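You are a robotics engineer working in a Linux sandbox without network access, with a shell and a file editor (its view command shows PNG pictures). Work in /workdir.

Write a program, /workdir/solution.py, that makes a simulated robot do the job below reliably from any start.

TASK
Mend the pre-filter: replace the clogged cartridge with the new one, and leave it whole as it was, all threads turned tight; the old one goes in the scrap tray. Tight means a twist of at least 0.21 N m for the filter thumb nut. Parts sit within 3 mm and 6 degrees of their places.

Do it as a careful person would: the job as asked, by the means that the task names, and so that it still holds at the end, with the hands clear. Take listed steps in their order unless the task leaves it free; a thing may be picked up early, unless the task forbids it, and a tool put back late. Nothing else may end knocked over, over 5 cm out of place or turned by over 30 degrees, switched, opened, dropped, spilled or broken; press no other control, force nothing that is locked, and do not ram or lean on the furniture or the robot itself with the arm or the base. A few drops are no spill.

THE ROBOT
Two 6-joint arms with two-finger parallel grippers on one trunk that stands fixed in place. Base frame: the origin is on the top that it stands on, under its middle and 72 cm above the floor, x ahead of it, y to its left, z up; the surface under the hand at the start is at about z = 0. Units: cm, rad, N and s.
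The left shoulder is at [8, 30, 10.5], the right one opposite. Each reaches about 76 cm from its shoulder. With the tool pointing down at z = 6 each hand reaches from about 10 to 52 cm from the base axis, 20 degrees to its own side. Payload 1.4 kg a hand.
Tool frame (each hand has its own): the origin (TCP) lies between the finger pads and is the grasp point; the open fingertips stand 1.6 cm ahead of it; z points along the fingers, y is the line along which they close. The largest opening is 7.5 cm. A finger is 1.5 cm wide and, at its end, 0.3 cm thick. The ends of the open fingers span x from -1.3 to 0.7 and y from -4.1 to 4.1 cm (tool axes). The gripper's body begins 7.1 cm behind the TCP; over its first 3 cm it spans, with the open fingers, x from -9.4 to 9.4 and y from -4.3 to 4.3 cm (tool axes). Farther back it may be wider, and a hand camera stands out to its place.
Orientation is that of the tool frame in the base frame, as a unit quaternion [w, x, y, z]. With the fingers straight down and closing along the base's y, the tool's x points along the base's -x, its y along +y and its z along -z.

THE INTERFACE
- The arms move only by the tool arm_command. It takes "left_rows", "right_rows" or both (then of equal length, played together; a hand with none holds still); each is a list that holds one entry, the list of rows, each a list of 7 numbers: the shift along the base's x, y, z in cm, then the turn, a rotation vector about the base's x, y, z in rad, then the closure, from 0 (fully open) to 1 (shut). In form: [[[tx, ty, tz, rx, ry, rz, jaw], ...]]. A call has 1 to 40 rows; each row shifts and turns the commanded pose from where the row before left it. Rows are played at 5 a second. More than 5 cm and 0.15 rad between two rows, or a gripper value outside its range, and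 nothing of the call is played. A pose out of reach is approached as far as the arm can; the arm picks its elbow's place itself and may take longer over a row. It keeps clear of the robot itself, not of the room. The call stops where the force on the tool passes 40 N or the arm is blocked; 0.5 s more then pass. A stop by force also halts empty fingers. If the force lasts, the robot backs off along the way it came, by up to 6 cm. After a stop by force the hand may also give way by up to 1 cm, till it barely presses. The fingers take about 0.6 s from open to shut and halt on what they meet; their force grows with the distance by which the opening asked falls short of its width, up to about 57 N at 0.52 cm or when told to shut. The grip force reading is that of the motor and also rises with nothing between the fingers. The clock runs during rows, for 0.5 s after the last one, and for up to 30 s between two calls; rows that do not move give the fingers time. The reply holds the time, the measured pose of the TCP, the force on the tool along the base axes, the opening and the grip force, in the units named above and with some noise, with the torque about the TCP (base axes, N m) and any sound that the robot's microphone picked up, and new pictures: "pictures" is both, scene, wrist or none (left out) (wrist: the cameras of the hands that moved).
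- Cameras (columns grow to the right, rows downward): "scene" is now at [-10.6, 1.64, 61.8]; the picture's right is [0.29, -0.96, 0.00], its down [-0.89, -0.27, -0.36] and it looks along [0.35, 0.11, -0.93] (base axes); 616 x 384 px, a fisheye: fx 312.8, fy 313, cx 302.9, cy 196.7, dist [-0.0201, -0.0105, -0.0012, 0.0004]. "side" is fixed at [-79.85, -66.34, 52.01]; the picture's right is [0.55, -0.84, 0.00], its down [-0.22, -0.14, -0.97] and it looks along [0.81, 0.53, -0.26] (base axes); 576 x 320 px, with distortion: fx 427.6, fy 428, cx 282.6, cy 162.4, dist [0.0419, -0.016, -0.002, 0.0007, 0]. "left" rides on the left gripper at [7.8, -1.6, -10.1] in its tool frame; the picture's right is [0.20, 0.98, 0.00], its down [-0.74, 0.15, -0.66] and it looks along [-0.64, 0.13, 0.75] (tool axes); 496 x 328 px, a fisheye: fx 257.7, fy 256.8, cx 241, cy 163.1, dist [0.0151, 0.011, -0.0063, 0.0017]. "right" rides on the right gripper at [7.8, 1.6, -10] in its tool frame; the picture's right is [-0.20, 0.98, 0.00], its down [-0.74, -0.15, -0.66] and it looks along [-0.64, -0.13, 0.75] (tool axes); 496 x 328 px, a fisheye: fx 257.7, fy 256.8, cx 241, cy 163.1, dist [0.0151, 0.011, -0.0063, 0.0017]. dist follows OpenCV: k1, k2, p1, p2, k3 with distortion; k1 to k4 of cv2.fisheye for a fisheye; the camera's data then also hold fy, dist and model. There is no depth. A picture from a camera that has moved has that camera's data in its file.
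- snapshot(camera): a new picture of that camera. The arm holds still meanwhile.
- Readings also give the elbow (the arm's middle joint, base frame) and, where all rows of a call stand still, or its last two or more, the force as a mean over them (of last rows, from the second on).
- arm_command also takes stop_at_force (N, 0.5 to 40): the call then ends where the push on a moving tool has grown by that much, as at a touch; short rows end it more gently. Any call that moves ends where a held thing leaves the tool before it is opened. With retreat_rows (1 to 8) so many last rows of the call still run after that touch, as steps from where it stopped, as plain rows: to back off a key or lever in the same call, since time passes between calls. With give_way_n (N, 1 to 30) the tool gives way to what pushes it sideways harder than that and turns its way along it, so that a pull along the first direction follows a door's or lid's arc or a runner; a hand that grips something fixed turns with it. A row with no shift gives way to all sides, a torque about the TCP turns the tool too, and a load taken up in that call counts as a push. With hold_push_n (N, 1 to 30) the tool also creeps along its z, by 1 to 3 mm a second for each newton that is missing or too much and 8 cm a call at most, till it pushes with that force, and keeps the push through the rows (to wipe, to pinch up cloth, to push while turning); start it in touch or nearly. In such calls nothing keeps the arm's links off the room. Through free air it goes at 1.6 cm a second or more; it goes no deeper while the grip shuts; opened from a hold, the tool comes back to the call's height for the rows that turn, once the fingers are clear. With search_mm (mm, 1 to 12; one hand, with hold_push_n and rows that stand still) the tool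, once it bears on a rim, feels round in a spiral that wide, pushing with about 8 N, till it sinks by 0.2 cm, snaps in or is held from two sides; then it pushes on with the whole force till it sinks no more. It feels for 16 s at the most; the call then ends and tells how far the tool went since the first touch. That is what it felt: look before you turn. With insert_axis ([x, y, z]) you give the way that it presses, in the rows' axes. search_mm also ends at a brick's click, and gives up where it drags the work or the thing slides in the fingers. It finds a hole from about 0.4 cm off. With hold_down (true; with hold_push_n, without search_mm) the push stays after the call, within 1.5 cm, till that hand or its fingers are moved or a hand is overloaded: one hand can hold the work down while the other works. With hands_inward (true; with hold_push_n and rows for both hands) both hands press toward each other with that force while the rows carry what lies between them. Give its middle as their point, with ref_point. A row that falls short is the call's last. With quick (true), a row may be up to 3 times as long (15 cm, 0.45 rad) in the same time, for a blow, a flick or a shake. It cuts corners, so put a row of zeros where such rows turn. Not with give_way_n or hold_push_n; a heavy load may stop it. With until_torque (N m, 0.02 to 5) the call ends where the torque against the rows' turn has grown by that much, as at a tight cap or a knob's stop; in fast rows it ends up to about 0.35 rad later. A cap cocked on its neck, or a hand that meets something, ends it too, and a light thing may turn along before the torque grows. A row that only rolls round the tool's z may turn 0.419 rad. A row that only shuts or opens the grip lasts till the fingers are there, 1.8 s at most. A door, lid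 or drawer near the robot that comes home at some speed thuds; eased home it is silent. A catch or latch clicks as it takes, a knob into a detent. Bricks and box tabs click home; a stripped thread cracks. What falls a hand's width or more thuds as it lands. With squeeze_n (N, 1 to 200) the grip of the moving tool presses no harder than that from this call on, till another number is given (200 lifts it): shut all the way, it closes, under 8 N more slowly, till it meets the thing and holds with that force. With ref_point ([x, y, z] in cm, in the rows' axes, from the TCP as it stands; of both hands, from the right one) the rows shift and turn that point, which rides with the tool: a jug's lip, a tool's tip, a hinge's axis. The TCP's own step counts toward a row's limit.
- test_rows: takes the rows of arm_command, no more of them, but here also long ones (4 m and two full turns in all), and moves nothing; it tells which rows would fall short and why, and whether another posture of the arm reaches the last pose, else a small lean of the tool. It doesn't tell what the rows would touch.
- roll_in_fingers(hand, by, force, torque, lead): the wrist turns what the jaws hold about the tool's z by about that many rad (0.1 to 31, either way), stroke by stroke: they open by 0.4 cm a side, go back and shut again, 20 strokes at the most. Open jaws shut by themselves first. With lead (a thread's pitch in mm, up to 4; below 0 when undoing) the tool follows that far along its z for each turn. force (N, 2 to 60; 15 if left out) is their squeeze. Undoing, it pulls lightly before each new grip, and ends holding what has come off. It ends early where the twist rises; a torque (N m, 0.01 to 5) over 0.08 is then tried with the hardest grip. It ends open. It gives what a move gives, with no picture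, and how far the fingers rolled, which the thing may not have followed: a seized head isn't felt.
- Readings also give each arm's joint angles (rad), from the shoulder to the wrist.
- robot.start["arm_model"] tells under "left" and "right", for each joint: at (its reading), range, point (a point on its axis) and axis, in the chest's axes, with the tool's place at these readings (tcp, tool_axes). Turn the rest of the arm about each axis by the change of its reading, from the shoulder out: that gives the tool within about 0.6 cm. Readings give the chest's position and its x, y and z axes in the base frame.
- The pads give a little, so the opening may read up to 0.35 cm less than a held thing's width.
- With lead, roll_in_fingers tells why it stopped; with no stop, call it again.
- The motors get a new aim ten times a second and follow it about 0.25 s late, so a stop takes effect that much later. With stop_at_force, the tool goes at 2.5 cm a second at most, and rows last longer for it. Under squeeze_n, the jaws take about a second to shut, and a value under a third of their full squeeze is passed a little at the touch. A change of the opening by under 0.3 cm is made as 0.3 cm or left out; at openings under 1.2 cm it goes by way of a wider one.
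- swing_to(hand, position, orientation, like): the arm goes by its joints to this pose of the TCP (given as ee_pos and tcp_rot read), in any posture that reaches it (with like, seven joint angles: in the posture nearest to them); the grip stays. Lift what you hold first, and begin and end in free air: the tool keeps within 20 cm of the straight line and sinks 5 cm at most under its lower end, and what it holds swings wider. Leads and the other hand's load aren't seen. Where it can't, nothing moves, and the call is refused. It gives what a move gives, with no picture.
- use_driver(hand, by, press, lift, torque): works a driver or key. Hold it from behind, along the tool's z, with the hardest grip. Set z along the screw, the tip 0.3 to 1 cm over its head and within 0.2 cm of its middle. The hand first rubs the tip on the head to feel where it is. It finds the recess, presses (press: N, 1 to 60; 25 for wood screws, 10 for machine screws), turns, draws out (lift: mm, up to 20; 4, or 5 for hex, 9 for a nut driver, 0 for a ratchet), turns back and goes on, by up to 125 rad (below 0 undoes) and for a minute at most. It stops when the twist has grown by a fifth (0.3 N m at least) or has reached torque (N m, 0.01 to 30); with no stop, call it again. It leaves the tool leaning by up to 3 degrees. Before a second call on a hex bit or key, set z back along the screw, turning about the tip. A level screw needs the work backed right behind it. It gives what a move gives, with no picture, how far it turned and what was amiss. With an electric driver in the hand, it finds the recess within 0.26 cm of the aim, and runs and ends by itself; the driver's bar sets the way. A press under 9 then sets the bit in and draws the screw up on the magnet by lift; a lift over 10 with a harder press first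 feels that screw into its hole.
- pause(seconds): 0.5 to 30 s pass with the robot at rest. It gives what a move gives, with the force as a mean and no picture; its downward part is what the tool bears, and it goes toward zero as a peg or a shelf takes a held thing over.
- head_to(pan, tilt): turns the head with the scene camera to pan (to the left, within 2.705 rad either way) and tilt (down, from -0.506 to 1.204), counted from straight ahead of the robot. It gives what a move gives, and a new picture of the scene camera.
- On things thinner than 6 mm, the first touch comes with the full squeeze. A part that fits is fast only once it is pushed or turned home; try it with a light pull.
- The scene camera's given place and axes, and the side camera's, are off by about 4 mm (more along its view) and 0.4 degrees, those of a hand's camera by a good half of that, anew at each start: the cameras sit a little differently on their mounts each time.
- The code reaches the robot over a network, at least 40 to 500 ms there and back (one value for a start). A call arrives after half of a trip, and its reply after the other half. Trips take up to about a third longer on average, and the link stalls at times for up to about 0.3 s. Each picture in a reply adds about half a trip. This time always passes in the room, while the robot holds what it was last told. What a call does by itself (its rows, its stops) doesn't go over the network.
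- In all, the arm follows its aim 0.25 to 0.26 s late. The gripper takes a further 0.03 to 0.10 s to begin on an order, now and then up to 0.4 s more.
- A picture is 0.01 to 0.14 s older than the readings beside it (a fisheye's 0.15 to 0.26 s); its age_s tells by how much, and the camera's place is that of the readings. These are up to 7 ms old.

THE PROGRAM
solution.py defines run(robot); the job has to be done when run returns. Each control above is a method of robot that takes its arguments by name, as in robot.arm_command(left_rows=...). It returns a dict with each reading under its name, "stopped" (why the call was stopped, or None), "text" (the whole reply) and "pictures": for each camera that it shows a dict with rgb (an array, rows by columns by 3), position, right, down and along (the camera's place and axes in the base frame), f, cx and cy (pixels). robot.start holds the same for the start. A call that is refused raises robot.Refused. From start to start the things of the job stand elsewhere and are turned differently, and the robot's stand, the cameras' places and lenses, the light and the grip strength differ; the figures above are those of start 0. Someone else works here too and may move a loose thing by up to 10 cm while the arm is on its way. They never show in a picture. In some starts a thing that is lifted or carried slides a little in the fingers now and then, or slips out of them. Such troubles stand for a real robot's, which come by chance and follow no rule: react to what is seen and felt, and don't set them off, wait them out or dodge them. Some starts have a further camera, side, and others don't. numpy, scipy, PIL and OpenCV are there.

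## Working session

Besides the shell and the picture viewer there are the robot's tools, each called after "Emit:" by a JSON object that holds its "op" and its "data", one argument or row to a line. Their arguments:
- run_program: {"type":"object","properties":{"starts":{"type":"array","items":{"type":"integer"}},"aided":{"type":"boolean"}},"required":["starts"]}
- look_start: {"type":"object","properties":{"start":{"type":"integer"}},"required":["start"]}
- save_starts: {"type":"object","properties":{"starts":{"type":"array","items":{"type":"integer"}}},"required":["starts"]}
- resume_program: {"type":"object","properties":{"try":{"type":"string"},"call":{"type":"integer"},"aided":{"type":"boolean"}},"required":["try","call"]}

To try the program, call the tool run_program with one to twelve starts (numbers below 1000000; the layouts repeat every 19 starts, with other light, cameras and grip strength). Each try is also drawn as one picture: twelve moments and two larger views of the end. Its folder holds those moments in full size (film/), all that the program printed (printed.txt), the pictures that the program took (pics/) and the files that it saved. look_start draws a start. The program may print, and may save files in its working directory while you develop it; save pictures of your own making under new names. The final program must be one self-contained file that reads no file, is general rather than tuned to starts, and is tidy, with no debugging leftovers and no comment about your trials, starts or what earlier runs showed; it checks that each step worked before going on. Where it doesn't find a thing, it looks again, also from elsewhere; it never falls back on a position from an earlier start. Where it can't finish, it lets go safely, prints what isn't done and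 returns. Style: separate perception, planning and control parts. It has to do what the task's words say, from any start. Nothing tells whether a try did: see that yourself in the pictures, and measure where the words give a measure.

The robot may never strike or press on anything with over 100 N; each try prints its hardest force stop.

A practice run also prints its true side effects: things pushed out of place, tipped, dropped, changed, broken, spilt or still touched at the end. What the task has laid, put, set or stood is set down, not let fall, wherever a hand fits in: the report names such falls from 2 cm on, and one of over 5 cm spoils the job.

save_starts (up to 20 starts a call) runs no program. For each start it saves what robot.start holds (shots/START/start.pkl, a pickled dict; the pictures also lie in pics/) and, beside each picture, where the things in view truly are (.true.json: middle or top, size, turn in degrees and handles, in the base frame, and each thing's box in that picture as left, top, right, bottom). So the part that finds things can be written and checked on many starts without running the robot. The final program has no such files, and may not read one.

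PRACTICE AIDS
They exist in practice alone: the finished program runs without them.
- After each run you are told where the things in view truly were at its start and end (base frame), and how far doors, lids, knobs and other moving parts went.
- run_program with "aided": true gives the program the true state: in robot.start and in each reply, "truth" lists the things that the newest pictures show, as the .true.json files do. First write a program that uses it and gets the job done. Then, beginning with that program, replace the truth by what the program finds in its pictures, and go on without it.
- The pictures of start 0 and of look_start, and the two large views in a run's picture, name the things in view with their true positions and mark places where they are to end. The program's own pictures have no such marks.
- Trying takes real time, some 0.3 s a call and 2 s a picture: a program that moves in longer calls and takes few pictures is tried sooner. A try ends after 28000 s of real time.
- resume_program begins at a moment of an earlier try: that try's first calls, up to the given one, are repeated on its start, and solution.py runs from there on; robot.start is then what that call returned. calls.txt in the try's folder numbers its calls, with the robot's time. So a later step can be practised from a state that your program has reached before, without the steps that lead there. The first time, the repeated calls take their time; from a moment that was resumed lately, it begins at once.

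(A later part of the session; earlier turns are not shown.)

```bash
cd /workdir; wc -l src/*.py; cat src/10_base.py src/20_shapes.py src/25_parts.py
```

```text
  124 src/10_base.py
  284 src/20_shapes.py
   69 src/25_parts.py
  108 src/30_map.py
   55 src/35_see.py
  151 src/40_model.py
  161 src/50_plan.py
  217 src/60_arm.py
  451 src/70_job.py
 1620 total
"""Replace the clogged cartridge of a water pre-filter with one arm.

The filter is a stack on a threaded rod: cartridge, seal, barrel, cover, thumb
nut and cap.  The head camera maps the table, the hand camera calibrates the
arm on the filter, and every part is then measured where it stands and again in
the fingers.  Lengths are in cm, angles in rad, forces in N.
"""

from dataclasses import dataclass, replace
from functools import partial
from typing import NamedTuple

import cv2
import numpy as np
from scipy import ndimage
from scipy.spatial.transform import Rotation

# =============================================================================
# Geometry
# =============================================================================

UP = np.array([0.0, 0.0, 1.0])
FLAT = np.array([1.0, 1.0, 0.0])
norm = np.linalg.norm


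class Trouble(Exception):
    """A step could not be done."""


def rot(vector):
    return cv2.Rodrigues(np.asarray(vector, float))[0]


def rotvec(matrix):
    return Rotation.from_matrix(matrix).as_rotvec()


def wrap(angle):
    return (angle + np.pi) % (2 * np.pi) - np.pi


def unit(vectors):
    return vectors / (norm(vectors, axis=-1, keepdims=True) + 1e-12)


def heading(angle):
    """Level unit vector(s) at that angle from the x axis."""
    return np.stack([np.cos(angle), np.sin(angle), np.zeros_like(angle)], -1)


def ring(radius):
    return radius * heading(np.arange(24) * np.pi / 12)


def grid(radius, step):
    """Level offsets that fill a disc."""
    ticks = np.arange(-int(radius / step), int(radius / step) + 1) * step
    points = np.stack(np.meshgrid(ticks, ticks, [0.0]), -1).reshape(-1, 3)
    return points[norm(points, axis=1) <= radius + 1e-9]


def tool_axes(yaw, pitch=0.0):
    """Fingers down, leaning outward by pitch in the direction yaw."""
    return rot(yaw * UP) @ rot([0, -pitch, 0]) @ np.diag([-1.0, 1.0, -1.0])


def tool_yaw(axes):
    return np.arctan2(-axes[0, 1], axes[1, 1])


class Pose(NamedTuple):
    at: np.ndarray
    axes: np.ndarray = np.eye(3)

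    def outer(self, points):
        """From this frame into the one that it is given in."""
        return np.asarray(points) @ self.axes.T + self.at

    def inner(self, points):
        return (np.asarray(points) - self.at) @ self.axes

    def then(self, other):
        return Pose(self.outer(other.at), self.axes @ other.axes)

    def inverse(self):
        return Pose(-self.at @ self.axes, self.axes.T)

    def moved(self, shift):
        return Pose(self.at + shift, self.axes)

    def nudged(self, step):
        """Shifted by step[:3] and turned by step[3:], in its own axes."""
        return self.then(Pose(step[:3], rot(step[3:])))

    def toward(self, other, share):
        turn = rotvec(other.axes @ self.axes.T)
        return Pose(self.at + share * (other.at - self.at),
                    rot(share * turn) @ self.axes)

    @property
    def yaw(self):
        return np.arctan2(self.axes[1, 0], self.axes[0, 0])

    @property
    def tilt(self):
        return np.arccos(np.clip(self.axes[2, 2], -1, 1))


def upright(point, yaw):
    return Pose(point, rot(yaw * UP))


def tool_reading(reply, side):
    w, x, y, z = reply[side + "_tcp_rot"]
    return Pose(np.array(reply[side + "_ee_pos"], float),
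                Rotation.from_quat([x, y, z, w]).as_matrix())


def camera_reading(data):
    axes = np.array([data["right"], data["down"], data["along"]], float).T
    return Pose(np.array(data["position"], float),
                Rotation.from_matrix(axes).as_matrix())


# =============================================================================
# Perception: outlines of the things
# =============================================================================

# Colours are scaled so that the table's wood is (1, 1, 1).  A cue is the mix
# of red, green and blue that is higher inside an outline than outside it.
BLUE = (-1.0, 0.0, 0.5)
GREY = (-1.0, 0.0, 1.0)
DARK = (-0.8, -0.2, 0.0)
BRASS = (0.0, 0.0, -0.7)
ANY = (0.0, 0.0, 0.0)

# One finger's corners as (tool x, outward from its pad, tool z).
FINGER_TIP = [(-2.6, 0, -1.2), (-0.675, 0, 1.5), (0.57, 0, 1.54),
              (0.74, 0.2, 1.39), (0.68, 0.71, -1.2)]
FINGER_ROOT = [(0.7, 2.5, -4.9), (0.7, 2.7, -7.1), (0.7, 0, -7.1)]
FINGER_BACK = [(-6.5, 0, -6.7)]
HAND_BODY = [(-6, -7, -5), (-6, 7, -5), (4, 7, -8), (4, -7, -8)]


def edge_rows(points, along, outward, cue):
    """Outline points, each with its tangent, its outer side and its cue."""
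    columns = np.broadcast_arrays(points, along, outward, np.array(cue))
    return np.stack(columns, 1)


def spacing(eye):
    return 0.012 * norm(eye)


def line_edges(start, end, outward, cue, step):
    start, end = np.array(start, float), np.array(end, float)
    count = max(2, round(norm(end - start) / step))
    shares = (np.arange(count)[:, None] + 0.5) / count
    return edge_rows(start + shares * (end - start), unit(end - start),
                     np.array(outward, float), cue)


def ring_edges(radius, height, cue, step):
    count = max(16, round(2 * np.pi * radius / step))
    out = heading(np.arange(count) * 2 * np.pi / count)
    return edge_rows(radius * out + height * UP, np.cross(UP, out), out, cue)


@dataclass(frozen=True)
class Drum:
    """A cylinder round the z axis."""
    radius: float
    bottom: float
    top: float
    cue: tuple = None          # None: it only hides other edges
    lid: bool = False          # its top differs in colour from its side
    solid: bool = True

    def raised(self, height):
        return replace(self, bottom=self.bottom + height, top=self.top + height)

    def edges(self, eye):
        if self.cue is None:
            return np.zeros((0, 4, 3))
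        step = spacing(eye - self.top * UP)
        upper = ring_edges(self.radius, self.top, self.cue, step)
        lower = ring_edges(self.radius, self.bottom, self.cue, step)
        near = upper[:, 2] @ eye > self.radius
        rows = [upper[~near], lower[near]]
        if self.lid:
            rows.append(ring_edges(self.radius, self.top, ANY, step)[near])
        reach = norm(eye[:2])
        if reach > self.radius and self.top - self.bottom > 1.0:
            middle = np.arctan2(eye[1], eye[0])
            half = np.arccos(self.radius / reach)
            for out in heading(np.array([middle - half, middle + half])):
                rows.append(line_edges(self.radius * out + self.bottom * UP,
                                       self.radius * out + self.top * UP,
                                       out, self.cue, 2.5 * step))
        return np.concatenate(rows)

    def hides(self, eye, points, margin=0.12):
        ray = points - eye
        a = (ray[:, :2] ** 2).sum(1) + 1e-12
        b = ray[:, :2] @ eye[:2]
        gap = b * b - a * (eye[:2] @ eye[:2] - (self.radius + margin) ** 2)
        root = np.sqrt(np.maximum(gap, 0))
        fall = np.minimum(ray[:, 2], -1e-9)
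        enter = np.maximum((-b - root) / a, (self.top - eye[2]) / fall)
        leave = np.minimum((-b + root) / a, (self.bottom - eye[2]) / fall)
        return self.solid & (gap > 0) & (enter < np.minimum(leave, 0.995))


@dataclass(frozen=True)
class Plate:
    """A level rectangle."""
    length: float
    width: float
    top: float
    cue: tuple

    def raised(self, height):
        return replace(self, top=self.top + height)

    def edges(self, eye):
        signs = np.array([(1, 1, 1), (-1, 1, 1), (-1, -1, 1), (1, -1, 1)])
        corners = signs * (self.length / 2, self.width / 2, self.top)
        return np.concatenate([
            line_edges(a, b, unit((a + b) * FLAT), self.cue, 1.5 * spacing(eye))
            for a, b in zip(corners, np.roll(corners, -1, 0))])

    def hides(self, eye, points):
        return np.zeros(len(points), bool)


@dataclass(frozen=True)
class Fingers:
    """The two fingertips, in the tool's axes, seen from the point `origin`."""
    opening: float
    origin: np.ndarray

    def corners(self, outline, side):
        return (np.array(outline) + (0, self.opening / 2, 0)) * (1, side, 1) - self.origin

    def edges(self, eye):
        rows = []
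        for side in (-1, 1):
            corners = self.corners(FINGER_TIP, side)
            for a, b in zip(corners, corners[1:]):
                outward = side * unit(np.cross(b - a, a - eye))
                rows.append(line_edges(a, b, outward, DARK, 0.2))
        return np.concatenate(rows)

    def hides(self, eye, points):
        return np.zeros(len(points), bool)


def outline(shape, pose, eye, blockers=()):
    """The edges of a shape that show from `eye`, in the shape's own frame.

    A shape is a tuple of pieces; blockers are (shape, pose) pairs before it.
    """
    found = []
    for piece in shape:
        rows = piece.edges(pose.inner(eye))
        others = [(tuple(p for p in shape if p is not piece), pose), *blockers]
        for pieces, place in others:
            for other in pieces:
                points = place.inner(pose.outer(rows[:, 0]))
                rows = rows[~other.hides(place.inner(eye), points)]
        found.append(rows)
    return np.concatenate(found)


# =============================================================================
# Perception: fitting outlines to pictures
# =============================================================================

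EDGE_STRENGTH = 0.045          # colour change per pixel that is half an edge
EDGE_NOISE = 0.7               # px


class Fit(NamedTuple):
    pose: Pose
    information: np.ndarray    # of a nudge of the pose, from the edges alone
    support: float             # share of the visible outline that was found
    count: int                 # outline points in view


class Picture:
    """A fisheye picture with the pose of its camera."""

    def __init__(self, data, pose, wood=1.0):
        self.rgb = (data["rgb"] / wood).astype(np.float32)
        self.pose = pose
        self.focal = np.array([data["f"], data.get("fy", data["f"])])
        self.centre = np.array([data["cx"], data["cy"]])
        self.lens = np.r_[np.array(data["dist"], float)[3::-1], 1.0]
        self.clear = np.zeros(self.rgb.shape[:2], np.uint8)
        self.clear[3:-3, 3:-3] = 1

    def project(self, points):
        local = self.pose.inner(points)
        angle = np.arctan2(norm(local[..., :2], axis=-1), local[..., 2])
        bent = angle * np.polyval(self.lens, angle ** 2)
        return unit(local[..., :2]) * bent[..., None] * self.focal + self.centre

    def read(self, image, pixels):
        """The nearest pixels of an image of this picture's size."""
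        rows, columns = self.clear.shape
        index = np.clip(np.round(pixels), 0, (columns - 1, rows - 1)).astype(int)
        return image[index[..., 1], index[..., 0]]

    def shows(self, pixels):
        return self.read(self.clear, pixels) > 0

    def colour(self, points):
        """Median colour at those of the points that are in view, or None."""
        pixels = self.project(points)
        pixels = pixels[self.shows(pixels)]
        return np.median(self.read(self.rgb, pixels), 0) if len(pixels) else None

    def hide(self, corners, margin=2):
        """Leave out the polygon with these corners in space."""
        shares = np.linspace(0, 1, 4, endpoint=False)[None, :, None]
        sides = np.roll(corners, -1, 0) - corners
        border = (corners[:, None] + shares * sides[:, None]).reshape(-1, 3)
        polygon = [np.round(self.project(border)).astype(np.int32)]
        cv2.fillPoly(self.clear, polygon, 0)
        cv2.polylines(self.clear, polygon, True, 0, 2 * margin + 1)

    def trace(self, rows, pose):
        """Pixels and outward normals of outline points."""
        points = pose.outer(rows[:, 0])
        pixels = self.project(points)
        along, outward = (self.project(points + 0.01 * rows[:, k] @ pose.axes.T) - pixels
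                          for k in (1, 2))
        normals = unit(along[:, ::-1] * (1, -1))
        return pixels, normals * np.sign((normals * outward).sum(1))[:, None]

    @staticmethod
    def response(slopes, cues):
        """Edge strength from the colour's outward slopes."""
        return np.where(cues.any(-1), -(slopes * cues).sum(-1),
                        0.5 * norm(slopes * (1.0, 0.8, 0.8), axis=-1))

    def find_edges(self, pixels, normals, cues, reach):
        """Distance along each normal to the best edge, and its weight."""
        steps = np.arange(-reach - 2, reach + 2.01, 0.5)
        line = pixels[:, None] + steps[:, None] * normals[:, None]
        across = (normals[:, ::-1] * (1, -1))[:, None]
        profile = np.mean([cv2.remap(self.rgb, (line + k * across).astype(np.float32), None,
                                     cv2.INTER_CUBIC, borderMode=cv2.BORDER_REPLICATE)
                           for k in (-1, 0, 1)], 0)
        slopes = 2 * ndimage.gaussian_filter1d(profile, 1.5, axis=1, order=1)
        strength = self.response(slopes, cues[:, None])
        before, here, after = strength[:, 3:-5], strength[:, 4:-4], strength[:, 5:-3]
        steps = steps[4:-4]
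        peaks = (here >= before) & (here > after) & (here > 0)
        merit = peaks * np.sqrt(np.abs(here)) * np.exp(-0.7 * (steps / reach) ** 2)
        best = np.arange(len(pixels)), merit.argmax(1)
        a, b, c = before[best], here[best], after[best]
        offset = steps[best[1]] + 0.25 * (a - c) / np.minimum(a - 2 * b + c, -1e-9) * peaks[best]
        return offset, peaks[best] * b ** 4 / (b ** 4 + EDGE_STRENGTH ** 4)

    def fit(self, shape, guess, spread, blockers=(), reach=5.0):
        """Refine a pose; `spread` is how far each part of a nudge may go."""
        prior = np.diag(1 / np.maximum(spread, 1e-4) ** 2)
        step = np.zeros(6)
        for reach in np.maximum(reach * np.array([1, 0.7, 0.5, 0.3, 0.2]).round(1), 2).round():
            pose = guess.nudged(step)
            rows = outline(shape, pose, self.pose.at, blockers)
            rows = rows[self.shows(self.project(pose.outer(rows[:, 0])))]
            if len(rows) < 8:
                return Fit(guess, np.zeros((6, 6)), 0.0, len(rows))
            pixels, normals = self.trace(rows, pose)
            offset, weight = self.find_edges(pixels, normals, rows[:, 3], reach)
            slope = np.stack([
                ((self.project(pose.nudged(1e-3 * e).outer(rows[:, 0])) - pixels) * normals).sum(1)
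                for e in np.eye(6)], 1) / 1e-3
            change = np.zeros(6)
            for scale in (reach, reach / 2, reach / 3, reach / 3):
                miss = offset - slope @ change
                trust = weight / (1 + (miss / scale) ** 2) ** 2 / EDGE_NOISE ** 2
                information = slope.T @ (trust[:, None] * slope)
                change = np.linalg.solve(information + prior,
                                         slope.T @ (trust * offset) - prior @ step)
            step = step + change
        support = np.mean(weight * np.exp(-(offset - slope @ change) ** 2 / 2))
        return Fit(guess.nudged(step), information, support, len(rows))

    def scan(self, shape, guess, shifts, blockers=()):
        """How well the outline matches the picture at each shift of a pose."""
        rows = outline(shape, guess, self.pose.at, blockers)
        rows = rows[::1 + len(rows) // 70]
        if not len(rows):
            return np.zeros(len(shifts))
        normals = self.trace(rows, guess)[1]
        pixels = self.project(guess.outer(rows[:, 0]) + shifts[:, None])
        smooth = cv2.GaussianBlur(self.rgb, (0, 0), 1.3)
        slopes = sum(self.read(cv2.Sobel(smooth, -1, 1 - k, k, scale=1 / 8), pixels)
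                     * normals[:, k, None] for k in (0, 1))
        strength = np.maximum(self.response(slopes, rows[:, 3]), 0)
        shown = self.shows(pixels)
        merit = shown * strength / (strength + EDGE_STRENGTH)
        return merit.sum(1) / np.maximum(shown.sum(1), 0.6 * len(rows))


# =============================================================================
# The things of the job
# =============================================================================

ROD_TOP = 13.1
FINGER_REACH = 1.6             # the fingertips stand this far beyond the TCP


@dataclass(frozen=True)
class Part:
    """A part of the stack; its frame stands in the middle of its underside."""
    name: str
    drum: Drum
    height: float
    seat: float                # height of its underside in the whole filter
    gate: float                # height at which it can catch on the way down
    grip: float                # height of the TCP above its underside
    width: float               # as the fingers read it
    opening: float
    pitch: float               # least lean of the tool that holds it
    tint: tuple                # range of blue over red on its top
    clarity: float = 0.55      # least share of its outline that shows

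    @property
    def shape(self):
        return (self.drum,)


CARTRIDGE = Drum(1.79, 0.0, 6.0, ANY, lid=True)
CAP = Part("cap", Drum(0.865, 0.0, 1.34, BLUE), 1.7, 12.4, ROD_TOP,
           2.05, 1.7, 4.0, 0.0, (2.5, 99))
NUT = Part("thumb nut", Drum(1.42, 0.1, 1.0, BRASS), 1.2, 11.1, ROD_TOP,
           2.0, 2.85, 4.6, 0.0, (0, 0.9))
COVER = Part("cover", Drum(2.85, 0.62, 1.51, BLUE), 1.5, 9.6, 12.46,
             2.25, 5.5, 7.5, 0.0, (2.5, 99))
BARREL = Part("barrel", Drum(2.8, 0.0, 7.2, GREY, solid=False), 7.2, 3.0, 3.5,
              6.2, 5.4, 7.5, 0.25, (0.4, 2.0), 0.3)
SEAL = Part("seal", Drum(1.9, 0.0, 1.05, DARK), 1.1, 9.0, ROD_TOP,
            1.85, 3.55, 6.0, 0.0, (1.1, 3.2))
OLD = Part("clogged cartridge", CARTRIDGE, 6.0, 3.0, ROD_TOP,
           5.2, 3.35, 6.0, 0.25, (0, 1.25), 0.4)
NEW = Part("new cartridge", CARTRIDGE, 6.0, 3.0, ROD_TOP,
           4.8, 3.35, 6.0, 0.2, (1.25, 3.2), 0.45)

LOOSE_NUT = replace(NUT, seat=11.7)    # where its thread begins
THREAD_PITCH = 0.1
COVER_MIDDLE = 10.5
ROD = Drum(0.3, 3.0, ROD_TOP - 0.1, ANY)
BLOCK = Plate(9.63, 7.3, 2.87, GREY)
SCRAP_TRAY = Plate(11.9, 11.9, 2.45, GREY)
SCRAP_FLOOR = 0.4
BLUE_TRAY = Plate(10.0, 10.0, 0.9, BLUE)
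BLUE_FLOOR = 0.5


def filter_shape(stack):
    """The filter's base with these parts on its rod."""
    pieces = [BLOCK]
    for part in stack:
        drum = part.drum.raised(part.seat)
        if part is BARREL:
            pieces.append(replace(drum, cue=None, solid=COVER in stack))
        elif COVER not in stack or part.seat >= COVER.seat:
            pieces.append(drum)
    if not stack:
        pieces.append(ROD)
    return tuple(pieces)
```

```bash
cd /workdir; cat src/30_map.py src/35_see.py
```

```text
# =============================================================================
# Perception: the table, from the head camera
# =============================================================================

def tint(rgb):
    return rgb[..., 2] / (rgb[..., 0] + 1e-3)


def is_wood(rgb):
    logs = np.log(np.maximum(rgb, 1e-3))
    return ((np.abs(logs[..., 2] - logs[..., 0]) < 0.27)
            & (np.abs(logs[..., 1] - logs[..., 0]) < 0.13) & (rgb[..., 0] > 0.4))


def best_of(fits):
    return max(filter(None, fits), key=lambda fit: fit.support * fit.count, default=None)


def best_fit(picture, shape, guess, radius, spread, blockers=(), turns=(0.0,), accept=None):
    """The best match of a standing shape within `radius` of a guess."""
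    step = spacing(picture.pose.at - guess.outer(max(piece.top for piece in shape) * UP))
    shifts, starts = grid(radius, 0.8 * step), []
    for turn in turns:
        pose = guess.nudged(np.r_[np.zeros(5), turn])
        merit = picture.scan(shape, pose, shifts, blockers)
        for _ in range(3):
            best = merit.argmax()
            starts.append((merit[best], pose.moved(shifts[best])))
            merit[norm(shifts - shifts[best], axis=1) < 4 * step] = 0
    starts.sort(key=lambda start: -start[0])
    fits = [picture.fit(shape, pose, spread, blockers, reach=4) for _, pose in starts[:4]]
    fits = [fit for fit in fits if accept is None or accept(fit.pose)]
    return max(fits, key=lambda fit: fit.support * min(1, fit.count / 40),
               default=Fit(guess, np.zeros((6, 6)), 0.0, 0))


class TableMap:
    """Which cells of the table are bare wood, and what stands on the others."""

    CELL = 0.5
    CORNER = np.array([-15.0, -70.0, 0.0])
    SPREAD = np.array([0.5, 0.5, 0.2, 0.004, 0.004, 0.15])

    def __init__(self):
        index = np.stack(np.meshgrid(np.arange(140), np.arange(280), [0], indexing="ij"), -1)
        self.cells = self.CORNER + self.CELL * index[:, :, 0]
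        self.wood = np.zeros(self.cells.shape[:2], bool)
        self.tone = None
        self.picture = None

    def add(self, data, limbs):
        """Take in a picture; limbs are (point, radius) balls that hide the table."""
        if self.tone is None:
            front = grid(14, 1) * (1, 2.5, 1) + (17, 0, 0)
            self.tone = Picture(data, camera_reading(data)).colour(front)
        picture = Picture(data, camera_reading(data), self.tone)
        for point, radius in limbs:
            size = picture.focal[0] * radius / norm(point - picture.pose.at)
            cv2.circle(picture.clear, picture.project(point).astype(int), int(size), 0, -1)
        pixels = picture.project(self.cells)
        shown = picture.shows(pixels)
        wood = is_wood(picture.read(cv2.GaussianBlur(picture.rgb, (0, 0), 1.0), pixels))
        self.wood = np.where(shown, wood, self.wood | wood)
        self.picture = picture

    def read(self, layer, points):
        index = np.round((points - self.CORNER) / self.CELL).astype(int)[..., :2]
        index = np.clip(index, 0, np.array(layer.shape) - 1)
        return layer[index[..., 0], index[..., 1]]

    def clearance(self, points):
        """Distance to the nearest cell that is not bare wood."""
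        taken = ndimage.binary_opening(~self.wood, np.ones((2, 2)))
        return self.read(ndimage.distance_transform_edt(~taken) * self.CELL, points)

    def wood_near(self, point, radius):
        return self.cells[self.wood & (norm((self.cells - point) * FLAT, axis=-1) < radius)]

    def _islands(self):
        """Middles of the things that have mostly wood around them."""
        taken = ndimage.gaussian_filter((~self.wood).astype(float), 3 / self.CELL)
        peaks = (taken == ndimage.maximum_filter(taken, 9)) & (taken > 0.4)
        return [point for point in self.cells[peaks] if self._stands_free(point)]

    def _stands_free(self, point):
        return self.read(self.wood, point + ring(10)).mean() > 0.35

    def _find(self, shape, radius, turns, probe, tints, others):
        def accept(pose):
            colour = self.picture.colour(pose.outer(probe))
            return (colour is not None and tints[0] < tint(colour) < tints[1]
                    and self._stands_free(pose.at)
                    and all(norm(pose.at - other.pose.at) > 9 for other in others if other))

        fits = [best_fit(self.picture, shape, Pose(point), radius, self.SPREAD,
                         turns=turns, accept=accept) for point in self._islands()]
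        return best_of(fit for fit in fits if fit.support > 0.5 and fit.count > 20)

    def find_things(self, stack):
        """Fits of the whole filter, the new cartridge's tray and the scrap tray, or None."""
        turns = np.arange(8) * np.pi / 16
        base = self._find(filter_shape(stack), 7, np.arange(12) * np.pi / 12,
                          ring(2.3) + NUT.seat * UP, COVER.tint, [])
        blue = self._find((BLUE_TRAY,), 4, turns, grid(4.5, 1), (2.4, 99), [base])
        scrap = self._find((SCRAP_TRAY,), 4, turns, grid(4, 1), (0.9, 2.4), [base, blue])
        return base, blue, scrap


# =============================================================================
# Perception: the things, from the hand camera
# =============================================================================
# Each function searches within `radius` of a guess and gives None if it fails.

NEAR, FAR = 2.5, 12.0
STANDING = np.array([0.5, 0.5, 0.12, 0.005, 0.005, 0.1])
ANY_WAY = np.array([1.0, 1.0, 1.0, 0.04, 0.04, 0.15])


def half_turn(radius):
    """Turns to try for an oblong: only a thing that was moved may have turned."""
    return np.arange(12) * np.pi / 12 if radius > 2 * NEAR else (0.0,)


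def see_landmark(picture, stack, guess, radius):
    """Fit of the whole filter about its cover, for a camera whose pose is unsure."""
    shape = tuple(piece.raised(-COVER_MIDDLE) for piece in filter_shape(stack))
    top = best_fit(picture, shape[1:], guess.moved(COVER_MIDDLE * UP), radius, ANY_WAY)
    fit = best_of(picture.fit(shape, top.pose.nudged(np.r_[np.zeros(5), turn]), ANY_WAY, reach=7)
                  for turn in half_turn(radius))
    return fit if fit.support > 0.6 and fit.count > 60 else None


def see_filter(picture, stack, guess, radius, blockers=()):
    fit = best_fit(picture, filter_shape(stack), guess, radius, STANDING, blockers,
                   half_turn(radius))
    if fit.support > 0.55 and fit.count > 40:
        return upright(fit.pose.outer(ROD_TOP * UP) * FLAT, fit.pose.yaw)
    return None


def see_part(picture, part, guess, radius, unsure=0.15):
    """A standing part, whose height is known to within `unsure`."""
    def accept(pose):
        colour = picture.colour(pose.outer(ring(0.65 * part.drum.radius) + part.height * UP))
        return colour is not None and part.tint[0] < tint(colour) < part.tint[1]

    spread = np.array([0.5, 0.5, unsure, 0.01, 0.01, 0.0])
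    fit = best_fit(picture, part.shape, guess, radius, spread, accept=accept)
    return Pose(fit.pose.at) if fit.support > part.clarity and fit.count > 15 else None


def see_scrap_tray(picture, guess, radius, blockers=()):
    spread = np.array([1.0, 1.0, 0.8, 0.02, 0.02, 0.15])
    fit = best_fit(picture, (SCRAP_TRAY,), guess, radius, spread, blockers, half_turn(radius)[:6])
    return upright(fit.pose.at, fit.pose.yaw) if fit.support > 0.45 and fit.count > 30 else None


def see_held(picture, part, guess):
    """A part in the fingers; its frame has its y along the line of the grip."""
    fit = picture.fit(part.shape, guess, np.array([0.3, 0.08, 0.05, 0.01, 0.02, 0.0]))
    return fit.pose if fit.support > 0.6 * part.clarity else None
```

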